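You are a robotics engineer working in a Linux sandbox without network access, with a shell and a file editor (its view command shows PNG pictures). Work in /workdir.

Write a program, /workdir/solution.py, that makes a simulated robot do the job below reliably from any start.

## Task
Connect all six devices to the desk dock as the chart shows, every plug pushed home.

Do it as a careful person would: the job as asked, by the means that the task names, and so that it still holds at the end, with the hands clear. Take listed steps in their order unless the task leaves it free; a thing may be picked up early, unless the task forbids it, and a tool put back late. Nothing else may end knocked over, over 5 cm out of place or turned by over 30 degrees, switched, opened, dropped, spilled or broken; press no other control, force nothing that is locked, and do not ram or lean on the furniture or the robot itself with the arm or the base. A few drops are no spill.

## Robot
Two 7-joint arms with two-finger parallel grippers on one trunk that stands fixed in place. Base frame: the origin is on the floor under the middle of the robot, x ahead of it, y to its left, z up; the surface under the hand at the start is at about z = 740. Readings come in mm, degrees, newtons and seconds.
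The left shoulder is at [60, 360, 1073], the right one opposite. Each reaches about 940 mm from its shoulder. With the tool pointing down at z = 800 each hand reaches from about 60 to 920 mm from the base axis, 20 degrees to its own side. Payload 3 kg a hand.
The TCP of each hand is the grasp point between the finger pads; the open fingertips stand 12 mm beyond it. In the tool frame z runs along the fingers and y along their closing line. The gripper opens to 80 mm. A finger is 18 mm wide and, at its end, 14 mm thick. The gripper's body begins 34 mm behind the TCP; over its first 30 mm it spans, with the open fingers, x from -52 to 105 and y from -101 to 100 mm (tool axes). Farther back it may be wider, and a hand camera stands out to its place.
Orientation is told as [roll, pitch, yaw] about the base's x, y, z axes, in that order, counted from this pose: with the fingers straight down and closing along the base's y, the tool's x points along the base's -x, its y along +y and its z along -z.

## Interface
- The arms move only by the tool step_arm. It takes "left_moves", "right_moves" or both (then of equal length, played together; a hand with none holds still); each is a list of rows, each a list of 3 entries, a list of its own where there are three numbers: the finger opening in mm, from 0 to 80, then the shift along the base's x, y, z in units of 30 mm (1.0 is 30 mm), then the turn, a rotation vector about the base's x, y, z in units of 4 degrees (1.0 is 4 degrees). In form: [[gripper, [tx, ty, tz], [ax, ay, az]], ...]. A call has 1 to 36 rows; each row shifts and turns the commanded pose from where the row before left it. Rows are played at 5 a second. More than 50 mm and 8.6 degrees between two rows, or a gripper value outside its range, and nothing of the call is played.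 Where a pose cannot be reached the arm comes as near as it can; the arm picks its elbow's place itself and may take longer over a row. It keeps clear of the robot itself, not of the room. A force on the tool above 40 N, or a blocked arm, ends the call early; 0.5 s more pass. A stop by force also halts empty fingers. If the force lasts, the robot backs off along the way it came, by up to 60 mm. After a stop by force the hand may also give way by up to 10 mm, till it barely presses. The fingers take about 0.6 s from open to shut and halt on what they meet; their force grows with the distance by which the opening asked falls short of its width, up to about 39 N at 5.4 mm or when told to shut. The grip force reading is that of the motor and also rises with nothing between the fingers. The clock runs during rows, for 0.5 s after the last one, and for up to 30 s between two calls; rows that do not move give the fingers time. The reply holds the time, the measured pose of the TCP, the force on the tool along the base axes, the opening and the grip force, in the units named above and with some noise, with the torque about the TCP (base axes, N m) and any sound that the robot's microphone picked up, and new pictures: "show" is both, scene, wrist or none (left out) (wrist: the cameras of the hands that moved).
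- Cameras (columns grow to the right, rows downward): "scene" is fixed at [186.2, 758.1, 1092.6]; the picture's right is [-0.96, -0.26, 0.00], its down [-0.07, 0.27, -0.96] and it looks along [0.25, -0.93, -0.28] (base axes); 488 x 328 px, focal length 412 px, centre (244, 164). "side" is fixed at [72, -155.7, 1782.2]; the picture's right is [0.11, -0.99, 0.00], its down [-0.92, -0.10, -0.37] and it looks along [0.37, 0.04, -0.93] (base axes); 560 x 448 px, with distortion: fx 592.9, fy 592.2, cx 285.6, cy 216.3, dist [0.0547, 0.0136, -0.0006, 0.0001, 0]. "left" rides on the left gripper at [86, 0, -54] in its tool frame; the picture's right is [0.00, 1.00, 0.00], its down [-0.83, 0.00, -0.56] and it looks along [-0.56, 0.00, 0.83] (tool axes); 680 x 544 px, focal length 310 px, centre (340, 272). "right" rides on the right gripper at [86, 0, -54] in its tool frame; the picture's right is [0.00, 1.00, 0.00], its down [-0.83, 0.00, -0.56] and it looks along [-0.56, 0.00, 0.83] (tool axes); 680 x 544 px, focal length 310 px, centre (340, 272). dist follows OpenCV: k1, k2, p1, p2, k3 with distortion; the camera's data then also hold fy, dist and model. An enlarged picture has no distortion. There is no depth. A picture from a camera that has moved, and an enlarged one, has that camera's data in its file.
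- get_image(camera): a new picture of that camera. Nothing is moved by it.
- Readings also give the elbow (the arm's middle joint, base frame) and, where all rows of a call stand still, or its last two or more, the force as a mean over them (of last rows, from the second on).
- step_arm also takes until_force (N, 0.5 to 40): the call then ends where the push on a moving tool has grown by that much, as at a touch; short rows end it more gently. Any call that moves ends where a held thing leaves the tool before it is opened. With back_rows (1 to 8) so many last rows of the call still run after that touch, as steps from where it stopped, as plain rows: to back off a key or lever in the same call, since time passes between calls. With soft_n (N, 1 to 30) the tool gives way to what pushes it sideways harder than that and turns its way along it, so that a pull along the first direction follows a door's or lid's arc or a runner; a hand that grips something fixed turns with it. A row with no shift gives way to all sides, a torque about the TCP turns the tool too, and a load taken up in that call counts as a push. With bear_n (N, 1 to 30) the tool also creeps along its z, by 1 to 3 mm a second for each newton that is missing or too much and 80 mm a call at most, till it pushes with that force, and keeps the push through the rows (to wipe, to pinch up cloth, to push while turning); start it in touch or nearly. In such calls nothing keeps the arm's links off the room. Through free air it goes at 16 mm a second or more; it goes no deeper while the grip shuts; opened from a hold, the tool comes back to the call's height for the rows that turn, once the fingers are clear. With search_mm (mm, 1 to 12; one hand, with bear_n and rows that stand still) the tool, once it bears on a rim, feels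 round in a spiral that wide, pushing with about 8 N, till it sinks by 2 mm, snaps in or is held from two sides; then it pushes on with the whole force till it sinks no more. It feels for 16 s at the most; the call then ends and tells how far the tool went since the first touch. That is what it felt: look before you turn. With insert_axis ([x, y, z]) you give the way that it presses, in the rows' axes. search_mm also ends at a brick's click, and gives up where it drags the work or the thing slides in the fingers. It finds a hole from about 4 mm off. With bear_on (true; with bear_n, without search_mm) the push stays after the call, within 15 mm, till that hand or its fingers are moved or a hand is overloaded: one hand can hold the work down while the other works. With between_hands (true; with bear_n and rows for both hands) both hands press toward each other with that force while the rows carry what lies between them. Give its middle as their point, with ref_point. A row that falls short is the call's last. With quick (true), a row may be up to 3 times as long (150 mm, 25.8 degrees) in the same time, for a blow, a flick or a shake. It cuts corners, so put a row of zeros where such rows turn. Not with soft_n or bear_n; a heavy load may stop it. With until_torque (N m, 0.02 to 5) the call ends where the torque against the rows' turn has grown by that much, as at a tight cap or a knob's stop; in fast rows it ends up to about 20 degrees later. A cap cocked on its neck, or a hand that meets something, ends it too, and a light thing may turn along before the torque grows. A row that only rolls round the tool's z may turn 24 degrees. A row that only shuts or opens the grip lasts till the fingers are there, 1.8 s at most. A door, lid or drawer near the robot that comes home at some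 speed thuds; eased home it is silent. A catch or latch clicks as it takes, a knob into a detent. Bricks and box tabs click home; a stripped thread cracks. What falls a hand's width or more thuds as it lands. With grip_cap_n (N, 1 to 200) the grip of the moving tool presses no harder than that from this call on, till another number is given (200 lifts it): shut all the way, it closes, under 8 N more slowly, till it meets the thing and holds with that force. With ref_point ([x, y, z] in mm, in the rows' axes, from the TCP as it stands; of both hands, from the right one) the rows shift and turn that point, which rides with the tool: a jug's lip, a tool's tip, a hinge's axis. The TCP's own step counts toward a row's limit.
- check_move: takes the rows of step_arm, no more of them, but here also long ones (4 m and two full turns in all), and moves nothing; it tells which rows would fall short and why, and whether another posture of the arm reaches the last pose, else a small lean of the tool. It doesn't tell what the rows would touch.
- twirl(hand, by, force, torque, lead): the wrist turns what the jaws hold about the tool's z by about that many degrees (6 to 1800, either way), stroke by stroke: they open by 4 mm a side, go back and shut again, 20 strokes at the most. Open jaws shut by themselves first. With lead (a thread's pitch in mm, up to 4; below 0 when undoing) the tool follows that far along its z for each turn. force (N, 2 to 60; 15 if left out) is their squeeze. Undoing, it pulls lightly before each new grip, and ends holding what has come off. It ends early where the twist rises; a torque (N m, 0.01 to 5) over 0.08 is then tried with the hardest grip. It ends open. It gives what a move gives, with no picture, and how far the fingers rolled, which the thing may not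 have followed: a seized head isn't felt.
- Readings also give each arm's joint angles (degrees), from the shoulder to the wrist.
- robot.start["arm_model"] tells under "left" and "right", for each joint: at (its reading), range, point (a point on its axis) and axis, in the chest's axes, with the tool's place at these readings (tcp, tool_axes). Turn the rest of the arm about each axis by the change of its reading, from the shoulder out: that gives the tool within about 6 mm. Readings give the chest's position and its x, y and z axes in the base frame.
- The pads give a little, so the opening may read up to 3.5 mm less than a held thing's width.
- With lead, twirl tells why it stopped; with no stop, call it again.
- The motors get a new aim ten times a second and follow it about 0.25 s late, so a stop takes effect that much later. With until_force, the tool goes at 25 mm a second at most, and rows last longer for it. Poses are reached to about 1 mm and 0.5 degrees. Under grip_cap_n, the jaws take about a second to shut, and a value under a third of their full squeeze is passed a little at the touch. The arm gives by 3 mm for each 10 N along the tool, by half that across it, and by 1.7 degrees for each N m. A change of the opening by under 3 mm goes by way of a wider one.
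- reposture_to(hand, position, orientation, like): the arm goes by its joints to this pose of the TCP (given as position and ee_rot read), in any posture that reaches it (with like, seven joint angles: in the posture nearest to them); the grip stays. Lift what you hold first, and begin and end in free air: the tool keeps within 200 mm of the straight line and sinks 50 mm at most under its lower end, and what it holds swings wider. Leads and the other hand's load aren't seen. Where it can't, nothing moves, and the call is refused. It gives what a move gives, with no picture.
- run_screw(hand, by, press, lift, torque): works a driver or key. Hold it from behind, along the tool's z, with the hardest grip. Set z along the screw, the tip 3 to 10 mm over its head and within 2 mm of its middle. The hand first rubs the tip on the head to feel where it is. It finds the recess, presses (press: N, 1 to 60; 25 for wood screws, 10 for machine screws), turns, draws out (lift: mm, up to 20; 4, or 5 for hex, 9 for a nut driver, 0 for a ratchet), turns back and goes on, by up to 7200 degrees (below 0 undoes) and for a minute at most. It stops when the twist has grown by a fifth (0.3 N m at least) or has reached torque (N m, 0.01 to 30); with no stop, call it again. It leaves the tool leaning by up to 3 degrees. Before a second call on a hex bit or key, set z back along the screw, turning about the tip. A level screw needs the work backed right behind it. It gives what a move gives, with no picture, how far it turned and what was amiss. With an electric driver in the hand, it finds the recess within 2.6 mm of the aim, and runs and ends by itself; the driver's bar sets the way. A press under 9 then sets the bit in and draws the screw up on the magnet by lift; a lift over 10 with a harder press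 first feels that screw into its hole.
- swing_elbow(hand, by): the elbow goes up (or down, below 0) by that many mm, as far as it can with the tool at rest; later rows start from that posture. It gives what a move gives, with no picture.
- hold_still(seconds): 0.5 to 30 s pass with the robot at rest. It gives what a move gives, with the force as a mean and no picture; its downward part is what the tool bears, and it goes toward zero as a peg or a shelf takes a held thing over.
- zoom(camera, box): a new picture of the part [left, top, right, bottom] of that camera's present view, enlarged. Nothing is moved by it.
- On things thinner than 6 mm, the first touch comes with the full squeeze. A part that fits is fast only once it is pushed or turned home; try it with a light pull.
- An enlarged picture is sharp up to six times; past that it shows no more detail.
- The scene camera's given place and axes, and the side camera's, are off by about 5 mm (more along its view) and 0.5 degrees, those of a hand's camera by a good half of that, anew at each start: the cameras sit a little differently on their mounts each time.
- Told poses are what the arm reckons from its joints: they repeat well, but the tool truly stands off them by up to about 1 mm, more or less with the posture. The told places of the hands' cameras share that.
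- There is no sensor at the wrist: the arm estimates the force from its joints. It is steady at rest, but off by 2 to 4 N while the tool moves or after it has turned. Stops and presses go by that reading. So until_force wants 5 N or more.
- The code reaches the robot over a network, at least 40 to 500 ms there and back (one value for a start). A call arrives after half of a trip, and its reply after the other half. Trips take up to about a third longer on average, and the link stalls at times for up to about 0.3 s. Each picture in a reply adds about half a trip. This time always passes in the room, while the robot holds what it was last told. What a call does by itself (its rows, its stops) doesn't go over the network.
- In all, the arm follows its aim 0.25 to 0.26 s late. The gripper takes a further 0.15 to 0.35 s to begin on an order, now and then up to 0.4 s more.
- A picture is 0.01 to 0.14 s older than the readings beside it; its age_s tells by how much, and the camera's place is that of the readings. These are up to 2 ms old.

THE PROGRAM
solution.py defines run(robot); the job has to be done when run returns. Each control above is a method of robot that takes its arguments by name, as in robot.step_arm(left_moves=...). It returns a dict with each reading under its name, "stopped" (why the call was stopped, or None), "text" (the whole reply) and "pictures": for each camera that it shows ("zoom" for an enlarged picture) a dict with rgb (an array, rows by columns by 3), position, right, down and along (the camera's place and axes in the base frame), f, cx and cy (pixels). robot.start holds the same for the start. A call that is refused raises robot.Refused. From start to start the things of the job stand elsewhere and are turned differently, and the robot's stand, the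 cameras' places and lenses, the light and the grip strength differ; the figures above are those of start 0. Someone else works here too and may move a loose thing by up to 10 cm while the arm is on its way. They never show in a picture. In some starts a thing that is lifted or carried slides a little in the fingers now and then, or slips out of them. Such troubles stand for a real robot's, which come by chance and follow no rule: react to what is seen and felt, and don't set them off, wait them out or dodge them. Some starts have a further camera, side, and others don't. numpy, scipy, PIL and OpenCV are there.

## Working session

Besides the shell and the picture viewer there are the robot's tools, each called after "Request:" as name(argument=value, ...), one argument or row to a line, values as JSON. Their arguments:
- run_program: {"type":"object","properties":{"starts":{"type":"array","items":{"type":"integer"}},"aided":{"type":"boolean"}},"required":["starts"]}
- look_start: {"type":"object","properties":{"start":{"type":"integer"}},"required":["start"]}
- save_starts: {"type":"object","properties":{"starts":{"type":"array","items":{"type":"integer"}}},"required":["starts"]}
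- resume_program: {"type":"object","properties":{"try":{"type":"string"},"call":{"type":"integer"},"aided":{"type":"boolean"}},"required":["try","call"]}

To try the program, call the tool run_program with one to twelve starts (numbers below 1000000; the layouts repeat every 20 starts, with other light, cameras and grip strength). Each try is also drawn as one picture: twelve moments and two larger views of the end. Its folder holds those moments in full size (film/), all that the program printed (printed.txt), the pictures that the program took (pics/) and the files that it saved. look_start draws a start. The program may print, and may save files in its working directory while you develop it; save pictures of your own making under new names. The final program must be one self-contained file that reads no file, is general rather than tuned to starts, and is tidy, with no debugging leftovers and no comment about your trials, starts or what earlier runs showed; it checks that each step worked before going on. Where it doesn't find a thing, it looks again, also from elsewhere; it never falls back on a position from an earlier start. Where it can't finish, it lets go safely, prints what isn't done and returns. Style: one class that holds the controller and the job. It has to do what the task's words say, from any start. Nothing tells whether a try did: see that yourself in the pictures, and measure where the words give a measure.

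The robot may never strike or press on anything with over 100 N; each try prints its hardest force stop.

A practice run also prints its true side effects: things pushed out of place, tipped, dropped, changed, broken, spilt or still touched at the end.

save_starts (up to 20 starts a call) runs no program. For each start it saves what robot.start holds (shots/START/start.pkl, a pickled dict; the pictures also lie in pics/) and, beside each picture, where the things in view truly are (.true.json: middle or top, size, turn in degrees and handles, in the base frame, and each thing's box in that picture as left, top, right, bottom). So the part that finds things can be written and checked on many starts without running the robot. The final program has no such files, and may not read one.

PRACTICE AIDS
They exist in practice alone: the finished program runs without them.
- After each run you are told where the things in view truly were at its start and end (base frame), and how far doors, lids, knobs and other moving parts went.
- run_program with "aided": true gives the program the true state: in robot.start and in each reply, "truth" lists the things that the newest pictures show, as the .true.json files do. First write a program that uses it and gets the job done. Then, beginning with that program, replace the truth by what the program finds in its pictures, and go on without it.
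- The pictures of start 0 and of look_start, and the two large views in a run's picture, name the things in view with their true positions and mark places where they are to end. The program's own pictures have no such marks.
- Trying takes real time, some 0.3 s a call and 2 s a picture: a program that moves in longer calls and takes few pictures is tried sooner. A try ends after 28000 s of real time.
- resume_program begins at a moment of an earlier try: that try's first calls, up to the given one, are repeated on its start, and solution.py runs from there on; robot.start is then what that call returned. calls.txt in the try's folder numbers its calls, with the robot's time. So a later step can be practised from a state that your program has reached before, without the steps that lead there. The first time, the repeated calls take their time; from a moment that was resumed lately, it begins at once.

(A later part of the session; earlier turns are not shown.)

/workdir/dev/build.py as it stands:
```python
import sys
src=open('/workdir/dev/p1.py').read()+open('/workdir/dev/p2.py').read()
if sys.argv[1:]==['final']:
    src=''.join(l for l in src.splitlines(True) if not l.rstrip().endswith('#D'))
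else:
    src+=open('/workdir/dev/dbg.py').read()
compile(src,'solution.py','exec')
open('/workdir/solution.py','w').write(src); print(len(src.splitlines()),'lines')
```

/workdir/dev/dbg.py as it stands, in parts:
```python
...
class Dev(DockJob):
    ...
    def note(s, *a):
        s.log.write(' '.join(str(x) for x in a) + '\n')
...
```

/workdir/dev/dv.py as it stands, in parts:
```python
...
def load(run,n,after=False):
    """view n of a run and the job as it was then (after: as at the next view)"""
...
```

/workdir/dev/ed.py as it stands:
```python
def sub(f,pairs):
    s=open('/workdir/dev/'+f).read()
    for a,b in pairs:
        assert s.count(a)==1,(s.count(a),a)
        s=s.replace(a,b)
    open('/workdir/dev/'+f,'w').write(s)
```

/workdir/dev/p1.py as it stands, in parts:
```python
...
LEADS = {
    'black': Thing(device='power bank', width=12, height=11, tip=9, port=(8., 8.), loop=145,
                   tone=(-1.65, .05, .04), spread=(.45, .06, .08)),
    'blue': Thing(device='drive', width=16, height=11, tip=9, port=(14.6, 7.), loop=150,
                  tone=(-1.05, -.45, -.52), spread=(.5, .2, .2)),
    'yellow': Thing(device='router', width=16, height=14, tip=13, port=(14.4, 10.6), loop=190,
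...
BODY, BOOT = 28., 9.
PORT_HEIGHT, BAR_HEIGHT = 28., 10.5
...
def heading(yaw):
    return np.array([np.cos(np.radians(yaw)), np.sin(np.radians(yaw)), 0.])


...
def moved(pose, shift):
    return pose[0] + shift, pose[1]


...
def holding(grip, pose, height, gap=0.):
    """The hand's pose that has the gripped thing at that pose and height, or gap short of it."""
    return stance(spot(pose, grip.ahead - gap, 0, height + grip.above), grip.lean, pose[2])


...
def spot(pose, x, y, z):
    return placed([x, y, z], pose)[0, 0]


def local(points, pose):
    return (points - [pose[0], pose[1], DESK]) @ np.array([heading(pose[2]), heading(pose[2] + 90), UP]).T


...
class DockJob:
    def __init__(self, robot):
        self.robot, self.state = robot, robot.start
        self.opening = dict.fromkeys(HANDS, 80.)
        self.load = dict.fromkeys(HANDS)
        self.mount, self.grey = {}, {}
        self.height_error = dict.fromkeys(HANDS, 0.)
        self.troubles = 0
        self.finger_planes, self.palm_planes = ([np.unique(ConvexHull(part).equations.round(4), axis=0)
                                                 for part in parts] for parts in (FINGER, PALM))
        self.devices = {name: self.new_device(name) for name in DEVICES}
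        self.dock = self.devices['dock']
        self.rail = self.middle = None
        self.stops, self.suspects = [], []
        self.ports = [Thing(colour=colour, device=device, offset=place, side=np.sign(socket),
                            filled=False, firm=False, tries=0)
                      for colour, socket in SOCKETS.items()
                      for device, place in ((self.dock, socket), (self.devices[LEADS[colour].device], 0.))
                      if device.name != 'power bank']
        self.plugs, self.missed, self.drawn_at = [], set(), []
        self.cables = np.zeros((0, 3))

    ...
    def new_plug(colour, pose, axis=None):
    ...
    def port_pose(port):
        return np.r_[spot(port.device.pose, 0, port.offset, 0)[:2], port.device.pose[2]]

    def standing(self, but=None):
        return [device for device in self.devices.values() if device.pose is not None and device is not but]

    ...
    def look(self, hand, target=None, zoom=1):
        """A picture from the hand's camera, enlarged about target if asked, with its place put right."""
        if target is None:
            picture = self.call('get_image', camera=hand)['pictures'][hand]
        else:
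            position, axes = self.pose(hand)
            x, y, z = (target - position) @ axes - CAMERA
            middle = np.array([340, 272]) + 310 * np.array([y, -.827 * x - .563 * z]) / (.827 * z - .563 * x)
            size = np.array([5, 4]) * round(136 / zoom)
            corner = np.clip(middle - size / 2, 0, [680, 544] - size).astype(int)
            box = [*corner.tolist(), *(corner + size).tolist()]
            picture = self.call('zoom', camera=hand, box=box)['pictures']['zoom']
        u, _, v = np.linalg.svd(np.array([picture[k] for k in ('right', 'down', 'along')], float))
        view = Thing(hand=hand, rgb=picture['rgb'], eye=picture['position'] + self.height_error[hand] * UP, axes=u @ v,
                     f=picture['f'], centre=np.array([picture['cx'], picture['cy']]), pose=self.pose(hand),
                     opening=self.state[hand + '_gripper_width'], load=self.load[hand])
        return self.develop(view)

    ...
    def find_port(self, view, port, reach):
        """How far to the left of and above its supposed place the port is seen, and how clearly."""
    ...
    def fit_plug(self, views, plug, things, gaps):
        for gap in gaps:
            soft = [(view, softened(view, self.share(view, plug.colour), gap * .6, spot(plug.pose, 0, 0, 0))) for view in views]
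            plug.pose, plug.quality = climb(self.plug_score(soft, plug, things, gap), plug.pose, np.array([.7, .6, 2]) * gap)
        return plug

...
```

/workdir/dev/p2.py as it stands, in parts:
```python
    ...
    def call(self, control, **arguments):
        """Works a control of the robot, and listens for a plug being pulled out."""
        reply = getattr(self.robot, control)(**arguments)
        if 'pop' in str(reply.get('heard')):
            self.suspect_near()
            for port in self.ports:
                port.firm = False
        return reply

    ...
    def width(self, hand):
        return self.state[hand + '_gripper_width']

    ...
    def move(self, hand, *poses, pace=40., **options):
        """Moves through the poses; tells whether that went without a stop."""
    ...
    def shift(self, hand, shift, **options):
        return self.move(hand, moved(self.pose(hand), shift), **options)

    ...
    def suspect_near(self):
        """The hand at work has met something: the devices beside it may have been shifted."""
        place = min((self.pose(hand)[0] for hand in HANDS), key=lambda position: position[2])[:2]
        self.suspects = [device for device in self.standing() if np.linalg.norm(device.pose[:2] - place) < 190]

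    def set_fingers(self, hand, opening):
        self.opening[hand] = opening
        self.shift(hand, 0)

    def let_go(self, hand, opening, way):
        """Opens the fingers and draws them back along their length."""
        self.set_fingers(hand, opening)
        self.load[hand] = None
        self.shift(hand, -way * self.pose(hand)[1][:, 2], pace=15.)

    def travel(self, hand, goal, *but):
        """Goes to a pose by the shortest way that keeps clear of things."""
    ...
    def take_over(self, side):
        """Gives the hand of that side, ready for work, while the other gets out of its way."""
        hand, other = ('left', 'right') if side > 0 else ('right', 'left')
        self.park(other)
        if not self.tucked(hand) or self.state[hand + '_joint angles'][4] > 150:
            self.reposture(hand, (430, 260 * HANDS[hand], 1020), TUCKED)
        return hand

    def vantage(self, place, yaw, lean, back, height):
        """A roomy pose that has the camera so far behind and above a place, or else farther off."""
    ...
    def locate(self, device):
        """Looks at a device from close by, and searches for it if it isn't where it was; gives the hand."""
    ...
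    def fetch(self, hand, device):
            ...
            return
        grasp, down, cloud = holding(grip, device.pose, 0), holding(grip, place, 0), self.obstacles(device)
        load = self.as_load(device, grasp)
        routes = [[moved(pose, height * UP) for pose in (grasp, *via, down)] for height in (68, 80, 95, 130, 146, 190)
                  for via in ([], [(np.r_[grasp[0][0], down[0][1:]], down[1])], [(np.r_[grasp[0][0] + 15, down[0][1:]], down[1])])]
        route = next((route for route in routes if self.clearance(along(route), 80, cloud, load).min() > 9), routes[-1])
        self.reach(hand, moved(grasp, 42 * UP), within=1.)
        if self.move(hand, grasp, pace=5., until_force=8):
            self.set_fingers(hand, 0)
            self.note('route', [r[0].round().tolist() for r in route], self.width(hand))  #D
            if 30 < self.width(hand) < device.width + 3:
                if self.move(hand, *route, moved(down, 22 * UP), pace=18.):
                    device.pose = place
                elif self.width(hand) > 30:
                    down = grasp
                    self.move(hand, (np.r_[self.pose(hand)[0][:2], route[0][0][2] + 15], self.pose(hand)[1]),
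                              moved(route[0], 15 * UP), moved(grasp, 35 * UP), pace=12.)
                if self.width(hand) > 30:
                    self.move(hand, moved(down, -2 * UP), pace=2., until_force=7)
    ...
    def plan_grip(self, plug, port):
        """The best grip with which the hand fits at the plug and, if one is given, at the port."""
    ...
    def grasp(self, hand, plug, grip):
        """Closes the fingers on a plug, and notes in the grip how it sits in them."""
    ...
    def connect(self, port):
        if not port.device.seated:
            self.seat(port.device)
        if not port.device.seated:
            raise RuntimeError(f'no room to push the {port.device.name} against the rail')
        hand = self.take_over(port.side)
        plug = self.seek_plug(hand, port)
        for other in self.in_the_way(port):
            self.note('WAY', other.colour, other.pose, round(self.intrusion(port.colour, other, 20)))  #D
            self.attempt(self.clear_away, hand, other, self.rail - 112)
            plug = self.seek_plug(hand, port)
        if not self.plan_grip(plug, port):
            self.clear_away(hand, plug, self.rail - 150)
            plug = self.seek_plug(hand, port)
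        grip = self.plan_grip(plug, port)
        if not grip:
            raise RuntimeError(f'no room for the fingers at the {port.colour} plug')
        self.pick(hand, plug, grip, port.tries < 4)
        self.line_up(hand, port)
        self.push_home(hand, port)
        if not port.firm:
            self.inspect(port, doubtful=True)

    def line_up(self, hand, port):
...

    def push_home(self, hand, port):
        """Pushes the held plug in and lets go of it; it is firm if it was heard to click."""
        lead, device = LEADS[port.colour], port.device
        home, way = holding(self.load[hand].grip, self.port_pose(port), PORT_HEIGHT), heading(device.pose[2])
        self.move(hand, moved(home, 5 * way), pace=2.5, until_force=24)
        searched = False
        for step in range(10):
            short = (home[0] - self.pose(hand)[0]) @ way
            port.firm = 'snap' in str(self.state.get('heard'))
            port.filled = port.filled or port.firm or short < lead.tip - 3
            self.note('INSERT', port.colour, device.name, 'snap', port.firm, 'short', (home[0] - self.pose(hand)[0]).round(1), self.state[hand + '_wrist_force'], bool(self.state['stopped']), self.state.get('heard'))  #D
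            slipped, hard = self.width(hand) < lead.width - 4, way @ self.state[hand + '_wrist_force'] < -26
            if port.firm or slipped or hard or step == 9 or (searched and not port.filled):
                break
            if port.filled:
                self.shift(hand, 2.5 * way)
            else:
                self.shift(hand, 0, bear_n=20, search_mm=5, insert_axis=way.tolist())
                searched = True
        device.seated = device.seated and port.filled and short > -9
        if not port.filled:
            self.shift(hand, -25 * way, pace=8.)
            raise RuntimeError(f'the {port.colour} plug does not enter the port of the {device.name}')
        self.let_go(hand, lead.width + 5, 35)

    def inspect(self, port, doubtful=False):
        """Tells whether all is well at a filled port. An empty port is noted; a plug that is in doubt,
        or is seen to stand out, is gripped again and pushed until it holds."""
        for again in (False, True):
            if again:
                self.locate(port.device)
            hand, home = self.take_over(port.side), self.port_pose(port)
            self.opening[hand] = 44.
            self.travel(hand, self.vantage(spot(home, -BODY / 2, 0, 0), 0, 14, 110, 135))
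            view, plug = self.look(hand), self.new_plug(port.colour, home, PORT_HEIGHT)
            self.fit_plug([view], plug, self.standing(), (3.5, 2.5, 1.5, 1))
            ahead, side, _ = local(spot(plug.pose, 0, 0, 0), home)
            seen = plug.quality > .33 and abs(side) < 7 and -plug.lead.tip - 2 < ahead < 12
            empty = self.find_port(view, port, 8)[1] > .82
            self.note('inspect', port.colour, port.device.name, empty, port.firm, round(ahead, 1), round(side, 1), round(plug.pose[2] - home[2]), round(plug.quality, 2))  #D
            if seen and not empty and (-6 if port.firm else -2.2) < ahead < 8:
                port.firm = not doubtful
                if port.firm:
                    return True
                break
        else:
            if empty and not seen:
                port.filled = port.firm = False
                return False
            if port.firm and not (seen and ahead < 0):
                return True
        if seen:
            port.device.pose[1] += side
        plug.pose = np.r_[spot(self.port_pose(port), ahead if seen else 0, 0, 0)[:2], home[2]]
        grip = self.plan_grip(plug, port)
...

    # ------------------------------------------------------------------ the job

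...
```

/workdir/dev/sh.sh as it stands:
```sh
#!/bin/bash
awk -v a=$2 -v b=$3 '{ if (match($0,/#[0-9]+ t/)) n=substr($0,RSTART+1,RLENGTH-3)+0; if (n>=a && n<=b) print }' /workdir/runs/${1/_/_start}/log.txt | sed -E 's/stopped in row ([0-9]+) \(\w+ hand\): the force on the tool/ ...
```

```bash
cd /workdir/dev; bash sh.sh 029_131 186 270 135 | grep -v "cand\|^travel\|^VIEW" | cut -c1-135
```

```text
#186 t379.5 l n14 p[473.3, 336.4, 818.1] r[0.1, -36.5, 4.1] F[-0.5, 0.7, -1.8] w44.1  
sighted yellow [485.4 337.4   4.5] -> [484.9 336.1  -0.5] 0.78
pick yellow namespace(lean=36, ahead=-24, above=np.float64(9.598271203131628), width=16, opening=30)
#188 t383.3 l n2 p[460.4, 335.8, 778.3] r[0.0, -36.0, -0.2] F[0.1, 2.1, -0.6] w29.9  
#189 t384.6 l n2 p[461.2, 335.8, 770.5] r[0.0, -36.0, -0.7] F[-0.3, 2.6, -1.9] w29.9  
#190 t386.7 l n6 p[461.4, 336.7, 756.7] r[0.0, -36.0, -0.7] F[1.1, -2.6, 1.2] w29.9  
#191 t388.5 l n2 p[461.3, 336.7, 756.7] r[0.0, -36.0, -0.7] F[1.6, -2.7, 1.0] w15.1  
gripped -0.9 ahead -23.5 high 0.1 [1.6, -2.7, 1.0]
draped 0
#192 t390.4 l n5 p[460.9, 336.4, 795.8] r[0.0, -36.0, -0.7] F[1.8, -1.9, 1.3] w15.1  
#193 t392.0 l n3 p[489.9, 323.0, 795.7] r[-0.1, -35.9, 0.2] F[1.4, -1.1, 0.4] w15.1  
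#194 t393.4 l n2 p[490.0, 322.5, 763.7] r[-0.1, -35.9, 0.2] F[1.5, -2.1, 0.9] w15.1  
port yellow router -0.4 0.8 1.0
#196 t396.4 l n7 p[515.5, 322.0, 777.8] r[0.0, -36.1, -0.2] F[1.5, -0.9, -1.4] w15.1  
#197 t399.5 l n11 p[532.6, 322.2, 778.1] r[0.2, -35.7, -0.4] F[-17.8, -2.4, 0.9] w15.1  ['heard: snap']
INSERT yellow router snap True short [ 0.4 -0.1 -0.4] [-17.8, -2.4, 0.9] False snap
#198 t401.7 l n2 p[532.5, 322.3, 778.2] r[0.2, -35.6, -0.5] F[0.3, -0.1, 1.6] w21.2  
#199 t403.4 l n4 p[518.0, 321.7, 806.4] r[0.4, -36.1, -0.1] F[1.7, -0.6, 1.5] w21.2  
NEXT red dock whi165 whi305 red25 red165
#200 t405.8 l n7 p[479.6, 322.0, 1000.0] r[-0.2, 0.2, 0.2] F[3.2, -1.1, 4.2] w21.2  
#201 t409.1 l n0 p[379.6, 410.2, 1150.1] r[-0.2, 0.1, -0.1] F[1.6, -2.9, 5.7] w21.2  
#202 t412.0 r n0 p[430.1, -259.6, 1020.3] r[0.0, -0.1, 0.2] F[2.9, 1.1, -0.8] w16.5  
#203 t414.8 r n7 p[410.0, -104.5, 812.8] r[0.2, -14.0, 13.3] F[1.9, 2.0, -1.0] w44.4  
sighted red [427.3 -99.7  13.5] -> [426.4 -99.6  17.5] 0.77
WAY white [ 509.3 -117.5   -8. ] 11
#205 t418.6 r n5 p[492.2, -114.8, 812.4] r[0.0, -14.0, -8.0] F[2.7, 0.8, -0.9] w44.4  
sighted white [ 509.3 -117.5   -8. ] -> [ 510.4 -117.4   -8. ] 0.65
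pick white namespace(lean=14, ahead=-16, above=np.float64(9.920845775708967), width=20, opening=34)
#207 t421.7 r n2 p[494.8, -115.1, 776.7] r[-0.2, -14.0, -8.1] F[2.6, 0.4, -0.2] w34.5  
#208 t423.1 r n2 p[494.6, -115.3, 769.4] r[-0.2, -14.0, -8.0] F[2.5, 0.8, 0.1] w34.5  
#209 t425.3 r n6 p[494.5, -114.8, 756.0] r[0.3, -13.8, -8.1] F[0.1, -0.3, 0.8] w34.5  
#210 t427.0 r n2 p[494.4, -114.7, 756.1] r[0.3, -13.8, -8.1] F[0.2, -0.4, 0.7] w19.1  
gripped -0.9 ahead -16.2 high 0.6 [0.2, -0.4, 0.7]
draped 0
#211 t428.9 r n5 p[493.9, -115.0, 796.2] r[0.3, -13.7, -8.1] F[1.0, -0.6, -1.0] w19.1  
lay down white (np.float64(33.13085433548799), array([512.6, -91. ,   0. ]))
#213 t431.4 r n3 p[497.1, -91.3, 790.4] r[0.0, -14.2, -0.1] F[0.5, -1.1, -1.4] w19.1  
#214 t432.7 r n2 p[495.8, -90.5, 770.2] r[0.0, -14.1, 0.4] F[-0.2, -0.8, -1.5] w19.1  
#215 t435.0 r n7 p[496.8, -91.1, 756.2] r[0.0, -14.1, -0.1] F[-0.4, 0.0, 1.0] w19.1  
#216 t436.8 r n2 p[496.8, -91.2, 756.1] r[0.0, -14.1, -0.1] F[-0.1, 0.0, 0.9] w30.2  
#217 t438.5 r n4 p[488.3, -91.3, 789.7] r[0.0, -14.1, -0.1] F[0.7, 0.4, 0.1] w30.2  
#218 t440.9 r n4 p[412.7, -104.2, 814.1] r[0.0, -21.7, 16.0] F[-0.9, 1.3, 0.9] w44.1  
sighted red [ 426.3 -100.    16. ] -> [ 425.7 -101.4   11. ] 0.58
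DRAW red [ 425.7 -101.4   11. ] 38 [ 356.  -117.6  752. ] [333.5 -78.6 754. ] [406.8 -68.8   3.3]
#220 t444.8 r n5 p[356.1, -117.2, 786.2] r[-0.5, 0.0, -0.1] F[2.8, 2.2, 0.6] w20.0  
#221 t446.2 r n2 p[356.3, -117.9, 778.1] r[0.6, -0.1, 0.0] F[1.8, 1.5, 1.4] w20.0  
#222 t448.3 r n6 p[355.3, -116.8, 760.3] r[0.1, -0.2, 0.0] F[-0.5, -1.0, -0.8] w20.0  
#223 t450.9 r n9 p[356.1, -117.2, 751.8] r[-0.1, 0.3, 0.0] F[0.7, 0.8, 0.6] w20.0 STOP8 
#224 t452.6 r n2 p[356.1, -117.2, 751.8] r[-0.1, 0.3, 0.0] F[0.7, 0.9, 0.4] w3.5  
#225 t455.5 r n10 p[333.8, -79.1, 753.7] r[0.0, -0.2, 0.0] F[-1.6, -0.1, 0.4] w3.5  
#226 t457.1 r n2 p[333.9, -79.2, 753.7] r[0.0, -0.2, 0.0] F[-1.9, 0.0, 0.3] w15.7  
#227 t458.6 r n3 p[333.1, -78.9, 783.6] r[0.0, -0.2, 0.0] F[-1.6, 0.4, -0.8] w15.7  
#228 t460.7 r n4 p[389.5, -70.2, 813.2] r[-0.4, -13.8, 3.6] F[-2.8, -1.5, -0.5] w43.5  
sighted red [406.8 -68.8   3.3] -> [405.3 -84.5  -4. ] 0.78
pick red namespace(lean=22, ahead=-20, above=np.float64(10.597665595544658), width=12, opening=21.0)
#230 t465.0 r n3 p[385.3, -83.0, 777.8] r[0.4, -22.2, -4.3] F[-1.8, 0.8, -0.5] w20.6  
#231 t466.3 r n2 p[385.3, -82.7, 769.6] r[-0.3, -21.8, -4.0] F[-1.2, 1.9, -0.1] w20.6  
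#232 t468.5 r n6 p[385.5, -82.6, 756.2] r[0.4, -22.1, -4.3] F[-1.4, -2.5, -1.0] w20.6  
#233 t470.2 r n2 p[385.5, -82.7, 756.2] r[0.4, -22.1, -4.3] F[-1.4, -2.4, -1.3] w11.6  
gripped -0.4 ahead -19.9 high 0.1 [-1.4, -2.4, -1.3]
draped 33
#234 t472.6 r n7 p[354.0, -81.1, 760.9] r[0.4, -22.1, -4.3] F[1.3, 1.1, -0.1] w11.6  
#235 t474.3 r n4 p[353.9, -81.1, 796.7] r[0.4, -22.2, -4.3] F[1.1, 1.8, 0.8] w11.6  
#237 t477.6 r n8 p[500.9, -125.1, 796.5] r[-0.1, -21.9, 0.1] F[-0.1, 1.0, 1.1] w11.6  
#238 t478.9 r n2 p[500.8, -126.7, 769.1] r[-0.1, -21.8, 0.1] F[-0.4, 0.2, 1.4] w11.6  
port red dock -1.0 -0.2 1.0
#240 t481.8 r n6 p[525.6, -127.3, 778.9] r[-0.1, -22.4, 0.1] F[0.5, 1.5, 1.6] w11.6  
#241 t484.5 r n8 p[534.8, -126.7, 778.8] r[0.0, -21.3, 0.3] F[-2.3, -0.2, 0.1] w11.6 STOP8 
INSERT red dock snap True short [ 2.9 -0.5 -0.1] [-2.3, -0.2, 0.1] True snap
#242 t486.2 r n2 p[534.8, -126.8, 778.8] r[-0.1, -21.3, 0.3] F[-1.0, -0.5, 0.3] w16.5  
#243 t487.9 r n4 p[522.6, -126.7, 811.1] r[0.0, -21.3, 0.3] F[1.1, -1.1, -0.9] w16.5  
NEXT red microphone whi140 whi280 red0
#244 t490.8 r n6 p[468.9, -327.7, 817.1] r[0.2, -31.9, 12.4] F[0.6, -0.4, 0.5] w43.5  
sighted red [ 480.6 -325.2   12.5] -> [ 479.1 -326.5   -7.5] 0.8
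pick red namespace(lean=32, ahead=-24, above=np.float64(11.045850531975958), width=12, opening=26)
#246 t495.6 r n4 p[455.2, -323.2, 778.1] r[-0.2, -32.2, -7.5] F[-0.1, -0.9, 0.4] w25.5  
#247 t497.0 r n2 p[455.4, -323.1, 769.9] r[-0.2, -32.2, -7.4] F[0.8, -1.1, 0.2] w25.5  
#248 t499.1 r n6 p[455.6, -323.3, 756.8] r[0.1, -31.5, -7.6] F[-1.2, 0.3, -0.5] w25.5  
#249 t500.9 r n2 p[455.5, -323.4, 756.9] r[0.1, -31.6, -7.6] F[-1.4, 0.2, 0.3] w11.6  
gripped -0.4 ahead -23.7 high 0.3 [-1.4, 0.2, 0.3]
draped 0
#250 t502.9 r n5 p[455.3, -323.6, 797.1] r[0.1, -31.5, -7.6] F[-0.9, -0.3, -2.2] w11.6  
#251 t504.6 r n4 p[505.7, -358.8, 797.5] r[0.2, -31.9, -0.2] F[-0.9, 0.6, -1.5] w11.6  
#252 t505.9 r n2 p[504.3, -358.7, 766.2] r[-0.3, -32.1, 0.6] F[-1.0, -0.6, 0.3] w11.6  
port red microphone 0.8 0.1 1.0
#254 t508.9 r n7 p[530.7, -357.4, 779.7] r[0.2, -32.2, -0.2] F[-1.3, 0.6, -0.6] w11.6  
#255 t510.2 r n2 p[531.1, -358.7, 779.7] r[0.2, -32.2, -0.2] F[-1.0, 0.4, -0.6] w11.6  
#256 t511.6 r n2 p[530.0, -357.8, 778.9] r[0.0, -31.7, -0.2] F[-0.7, 0.4, -0.5] w11.6  
#257 t514.1 r n8 p[541.8, -358.2, 779.1] r[-0.6, -31.6, 0.2] F[-15.8, 0.8, 0.7] w11.6  ['heard: snap']
INSERT red microphone snap True short [0.5 0.2 0.2] [-15.8, 0.8, 0.7] False snap
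#258 t516.1 r n2 p[541.7, -358.2, 779.1] r[-0.6, -31.6, 0.1] F[0.0, -0.1, 0.4] w16.5  
#259 t517.8 r n4 p[528.7, -356.9, 809.2] r[-0.4, -32.1, 0.1] F[-0.4, -0.9, -0.2] w16.5  
NEXT white dock whi0 whi140
#260 t520.5 r n7 p[491.3, -91.2, 812.3] r[-0.2, -13.9, -1.2] F[1.3, -0.3, 0.4] w43.5  
sighted white [509.1 -91.8  -1.5] -> [534.1 -67.8  21. ] 0.66
pick white namespace(lean=22, ahead=-26, above=np.float64(10.597665595544658), width=20, opening=29.0)
#262 t525.5 r n5 p[510.0, -77.6, 777.6] r[0.6, -21.9, 20.9] F[-1.5, -0.9, 2.2] w28.4  
#263 t526.8 r n2 p[510.3, -77.6, 770.6] r[-0.2, -22.3, 21.0] F[-0.4, -0.4, 3.7] w28.4  
#264 t528.2 r n2 p[510.1, -77.2, 770.5] r[-0.1, -21.9, 20.8] F[0.3, -0.7, 3.1] w28.4  
#265 t530.3 r n6 p[510.4, -76.5, 764.7] r[0.4, -22.5, 20.5] F[-0.1, -0.8, 6.3] w28.4 STOP6 
#266 t531.6 r n2 p[510.5, -76.2, 765.0] r[0.3, -22.5, 20.6] F[-0.8, -0.8, 5.5] w28.4  
#267 t533.0 r n2 p[510.5, -76.2, 765.0] r[0.3, -22.5, 20.6] F[-0.8, -0.5, 5.5] w28.4  
#268 t534.7 r n4 p[497.7, -81.4, 795.2] r[0.1, -22.3, 20.7] F[-0.1, -0.5, -2.4] w28.4  
TROUBLE the fingers did not close on the white plug alone
NEXT white dock whi50 whi140
#269 t537.2 r n2 p[510.8, -76.9, 828.9] r[0.1, -21.7, 20.7] F[-0.7, -0.7, -0.6] w43.5  
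sighted white [534.1 -67.8  21. ] -> [533.  -67.8  21. ] 0.62
DRAW white [533.  -67.8  21. ] 6 [483.8 -88.2 752. ] [ 441.5 -103.6  754. ] [490.8 -83.2   6.3]
```

```bash
cd /workdir/dev; cat dbg.py; python - <<'E'
from ed import sub
sub('p1.py',[("filled=False, firm=False, tries=0)","filled=False, firm=False, mark=None, tries=0)")])
s=open('p2.py').read()
a=s.index("    def push_home(self"); b=s.index("    # ------------------------------------------------------------------ the job")
new='''    def push_home(self, hand, port):
        """Pushes the held plug in until it bears hard, and lets go of it; it is firm once it has clicked."""
        lead, device = LEADS[port.colour], port.device
        home, way = holding(self.load[hand].grip, self.port_pose(port), PORT_HEIGHT), heading(device.pose[2])
        self.move(hand, moved(home, 5.5 * way), pace=2.5, until_force=24)
        searched = False
        for step in range(12):
            short, push = (home[0] - self.pose(hand)[0]) @ way, -way @ self.state[hand + '_wrist_force']
            port.firm = port.firm or 'snap' in str(self.state.get('heard'))
            port.filled = port.filled or port.firm or short < lead.tip - 3
            self.note('INSERT', port.colour, device.name, 'snap', port.firm, 'short', (home[0] - self.pose(hand)[0]).round(1), self.state[hand + '_wrist_force'], bool(self.state['stopped']), self.state.get('heard'))  #D
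            slipped = self.width(hand) < lead.width - 4 or (port.firm and short < -8)
            if push > (16 if port.firm else 26) or slipped or step == 11 or (searched and not port.filled):
                break
            if port.filled:
                self.shift(hand, 2.2 * way)
            else:
                self.shift(hand, 0, bear_n=20, search_mm=5, insert_axis=way.tolist())
                searched = True
        device.seated = device.seated and port.filled and short > -9
        if not port.filled:
            self.shift(hand, -25 * way, pace=8.)
            raise RuntimeError(f'the {port.colour} plug does not enter the port of the {device.name}')
        self.let_go(hand, lead.width + 5, 35)

    def view_port(self, port, lean, back, height, zoom=1):
        """Looks at a filled port; gives the picture and the plug, if one is seen there."""
        hand, home = self.take_over(port.side), self.port_pose(port)
        self.opening[hand], plug = 44., self.new_plug(port.colour, home, PORT_HEIGHT)
        self.travel(hand, self.vantage(spot(home, -BODY / 2, 0, 0), 0, lean, back, height))
        view = self.look(hand, spot(home, -BODY / 2, 0, PORT_HEIGHT), zoom)
        self.fit_plug([view], plug, self.standing(), (3.5, 2.5, 1.5, 1, .6))
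        ahead, side, _ = local(spot(plug.pose, 0, 0, 0), home)
        self.note('view port', port.colour, port.device.name, zoom, port.firm, round(ahead, 2), round(side, 2), round(plug.pose[2] - home[2]), round(plug.quality, 2), 'moved', port.mark and round(plug.pose[0] - port.mark, 2))  #D
        return view, plug if plug.quality > .3 and abs(side) < 7 and -plug.lead.tip - 2 < ahead < 12 else None

    def gauge(self, port):
        """The x of the plug in a port, seen from nearly straight above; None if it isn't seen."""
        _, plug = self.view_port(port, 0, 20, port.device.height + 90, 3)
        return plug and plug.pose[0]

    def inspect(self, port):
        """Tells whether a plug is still as far in as when it was pushed home. If it isn't, or is in
        doubt, it is gripped again and pushed; a port that is seen to be empty is noted."""
        if port.mark and (self.gauge(port) or 0) > port.mark - 1:
            return True
        for again in (False, True):
            if again:
                self.locate(port.device)
            view, plug = self.view_port(port, 14, 110, 135)
            empty = self.find_port(view, port, 8)[1] > .82
            if plug and not empty:
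                break
        if empty and not plug:
            port.filled, port.firm, port.mark = False, False, None
            return False
        ahead, side, _ = local(spot(plug.pose, 0, 0, 0), self.port_pose(port)) if plug else (0, 0, 0)
        if port.firm and not port.mark and ahead > -4:
            return True
        self.note('REPRESS', port.colour, port.device.name)  #D
        port.device.pose[1] += side
        pose = np.r_[spot(self.port_pose(port), ahead, 0, 0)[:2], port.device.pose[2]]
        plug, hand = self.new_plug(port.colour, pose, PORT_HEIGHT), self.take_over(port.side)
        grip = self.plan_grip(plug, port)
        if not grip:
            raise RuntimeError(f'no room for the fingers at the {port.colour} plug')
        self.grasp(hand, plug, grip)
        self.push_home(hand, port)
        port.firm, port.mark = True, self.gauge(port)
        return False

'''
open('p2.py','w').write(s[:a]+new+s[b:])
sub('p2.py',[
("""        if not port.firm:
            self.inspect(port, doubtful=True)
""","""        if port.firm:
            port.mark = self.gauge(port)
        else:
            self.inspect(port)
"""),
("""        if 'pop' in str(reply.get('heard')):
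            self.suspect_near()
            for port in self.ports:
                port.firm = False
""","""        if 'pop' in str(reply.get('heard')):
            self.suspect_near()
"""),
("""    def set_fingers(self, hand, opening):
        self.opening[hand] = opening
        self.shift(hand, 0)
""","""    def set_fingers(self, hand, opening, force=200):
        self.opening[hand] = opening
        self.shift(hand, 0, grip_cap_n=force)
"""),
("""            self.set_fingers(hand, 0)
            self.note('gripped', round(self.width(hand) - grip.width, 1), 'ahead', round(ahead, 1), 'high', round(above - grip.above, 1), self.state[hand + '_wrist_force'])  #D
""","""            # Lightly at first, so as not to crush a cable against the plug.
            self.set_fingers(hand, 0, 10)
            self.note('light', round(self.width(hand) - grip.width, 1), self.state[hand + '_grasp_force'])  #D
            if abs(self.width(hand) - grip.width) < 2:
                self.set_fingers(hand, 0)
            self.note('gripped', round(self.width(hand) - grip.width, 1), 'ahead', round(ahead, 1), 'high', round(above - grip.above, 1), self.state[hand + '_wrist_force'])  #D
"""),
])
sub('p1.py',[("        if target is None:\n            picture","        if zoom == 1:\n            picture")])
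E
python build.py; cat lg.sh
```

```text
# ---- development wrapper
import pickle, time, traceback
np.set_printoptions(suppress=True, precision=1, linewidth=250)
class Tap:
    def __init__(s, robot, log):
        s.r, s.log, s.start, s.Refused, s.n, s.truth = robot, log, robot.start, robot.Refused, 0, None
    def __getattr__(s, name):
        def call(**kw):
            r = getattr(s.r, name)(**kw); s.n += 1
            s.truth = r.get('truth')
            if 'time' in r and 'left_position' in r:
                hs = [h for h in HANDS if h + '_moves' in kw or kw.get('hand') == h] or ['left']
                ex = [l[:150] for l in r['text'].split('\n') if not any(l.startswith(k) for k in ("time", "left_", "right_", "chest", "left joints", "right joints", "stops so", "head pan"))]
                for h in hs:
                    s.log.write(f"    #{s.n} t{r['time']} {h[0]} n{len(kw.get(h + '_moves', []))} p{r[h + '_position']} r{r[h + '_ee_rot']} F{r[h + '_wrist_force']} w{r[h + '_gripper_width']} el{[round(e) for e in r[h + '_elbow']]} q{[round(e) for e in r[h + '_joint angles']]} {r['stopped'] or ''} {ex or ''}\n")
            return r
        return call
class Dev(DockJob):
    def __init__(s, robot):
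        s.log = open('log.txt', 'w', buffering=1); s.nv = 0
        super().__init__(Tap(robot, s.log))
    def note(s, *a):
        s.log.write(' '.join(str(x) for x in a) + '\n')
    def snapshot(s):
        return pickle.loads(pickle.dumps(dict(dev={k: (d.pose, d.seated) for k, d in s.devices.items()}, plugs=[(p.colour, p.pose, getattr(p, 'quality', 0)) for p in s.plugs], filled=[p.filled for p in s.ports], rail=s.rail, middle=s.middle, mount=s.mount, grey=s.grey, cables=s.cables.astype(np.float32)[:4000])))
    def develop(s, view):
        d = dict(vars(view)); d['rgb'] = cv2.imencode('.jpg', view.rgb[:, :, ::-1], [cv2.IMWRITE_JPEG_QUALITY, 97, cv2.IMWRITE_JPEG_SAMPLING_FACTOR, cv2.IMWRITE_JPEG_SAMPLING_FACTOR_444])[1]
        view = super().develop(view)
        pickle.dump(dict(view=d, job=s.snapshot(), truth=s.robot.truth), open(f'v{s.nv:03d}.pkl', 'wb'))
        s.note(f'VIEW {s.nv} #{s.robot.n} cpu {time.process_time():.0f}'); s.nv += 1
        return view
def run(robot):
    job = Dev(robot)
    try:
        job.work()
    except Exception:
        print(traceback.format_exc()[-1200:])
    print('t', job.state['time'], 'views', job.nv, 'calls', job.robot.n)
    job.note('END', job.snapshot()['dev'])
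1406 lines
#!/bin/bash
# summary of runs
for r in /workdir/runs/$1*; do echo "== $(basename $r) $(tail -1 $r/printed.txt)"; python3 - $r <<'P'
import sys,re
L=open(sys.argv[1]+'/log.txt').read().split('\n'); o=[]; t=0; v=0
for l in L:
    m=re.match(r'\s+#(\d+) t([\d.]+)',l)
    if m:
        t=float(m[2]); n=m[1]
        if 'passed its limit' in l or 'block' in l: o.append(f'[STOP#{n}]')
        h=re.search(r"heard[^']*",l)
        if h and 'snap' not in h[0]: o.append(f'[{h[0]}#{n}]')
    w=l.split()
    if not w: continue
    if w[0]=='VIEW': v=w[1]
    if w[0]=='TROUBLE': o.append(f'\n  !! t{t:.0f} #{n} v{v} {l[8:120]}\n')
    if w[0]=='WAY': o.append(f'WAY({w[1][:3]} {w[-1]})')
    if w[0]=='carry': o.append('CARRY')
    if w[0]=='lay': o.append('LAY')
    if w[0]=='draped' and int(w[1])>12: o.append(f'dr{w[1]}')
    if w[0]=='NEXT': o.append(f'{w[1][:3]}/{w[2][:3]}')
    if w[0]=='port' and (float(w[-1])<.85 or abs(float(w[-3]))>3.5): o.append(f'port(v{v} {" ".join(w[-3:])})')
    if w[0]=='INSERT' and 'False short' in l: o.append('~')
    if w[0]=='inspect' and (float(w[-1])<.36 or not -3.5<float(w[-4])<5 or w[-6]=='True'): o.append(f'insp(v{v} {w[1][:3]} {" ".join(w[-4:])})')
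print(' ',*o)
P
done
```

```bash
cd /workdir/dev; python - <<'E'
s=open('lg.sh').read()
i=s.index("    if w[0]=='inspect'"); j=s.index("print(' ',*o)")
s=s[:i]+'''    if w[0]=='view' and (float(w[-3])<.36 or not -3.5<float(w[-6])<5 or w[-8]=='1' or (w[-1]!='None' and abs(float(w[-1]))>.8)): o.append(f'insp(v{v} {w[2][:3]} {w[3][:3]} {" ".join(w[-8:])})')
    if w[0]=='REPRESS': o.append('REPRESS')
    if w[0]=='light' and abs(float(w[1]))>1: o.append(f'light({w[1]})')
'''+s[j:]
open('lg.sh','w').write(s)
E
```

```text
(no output)
```

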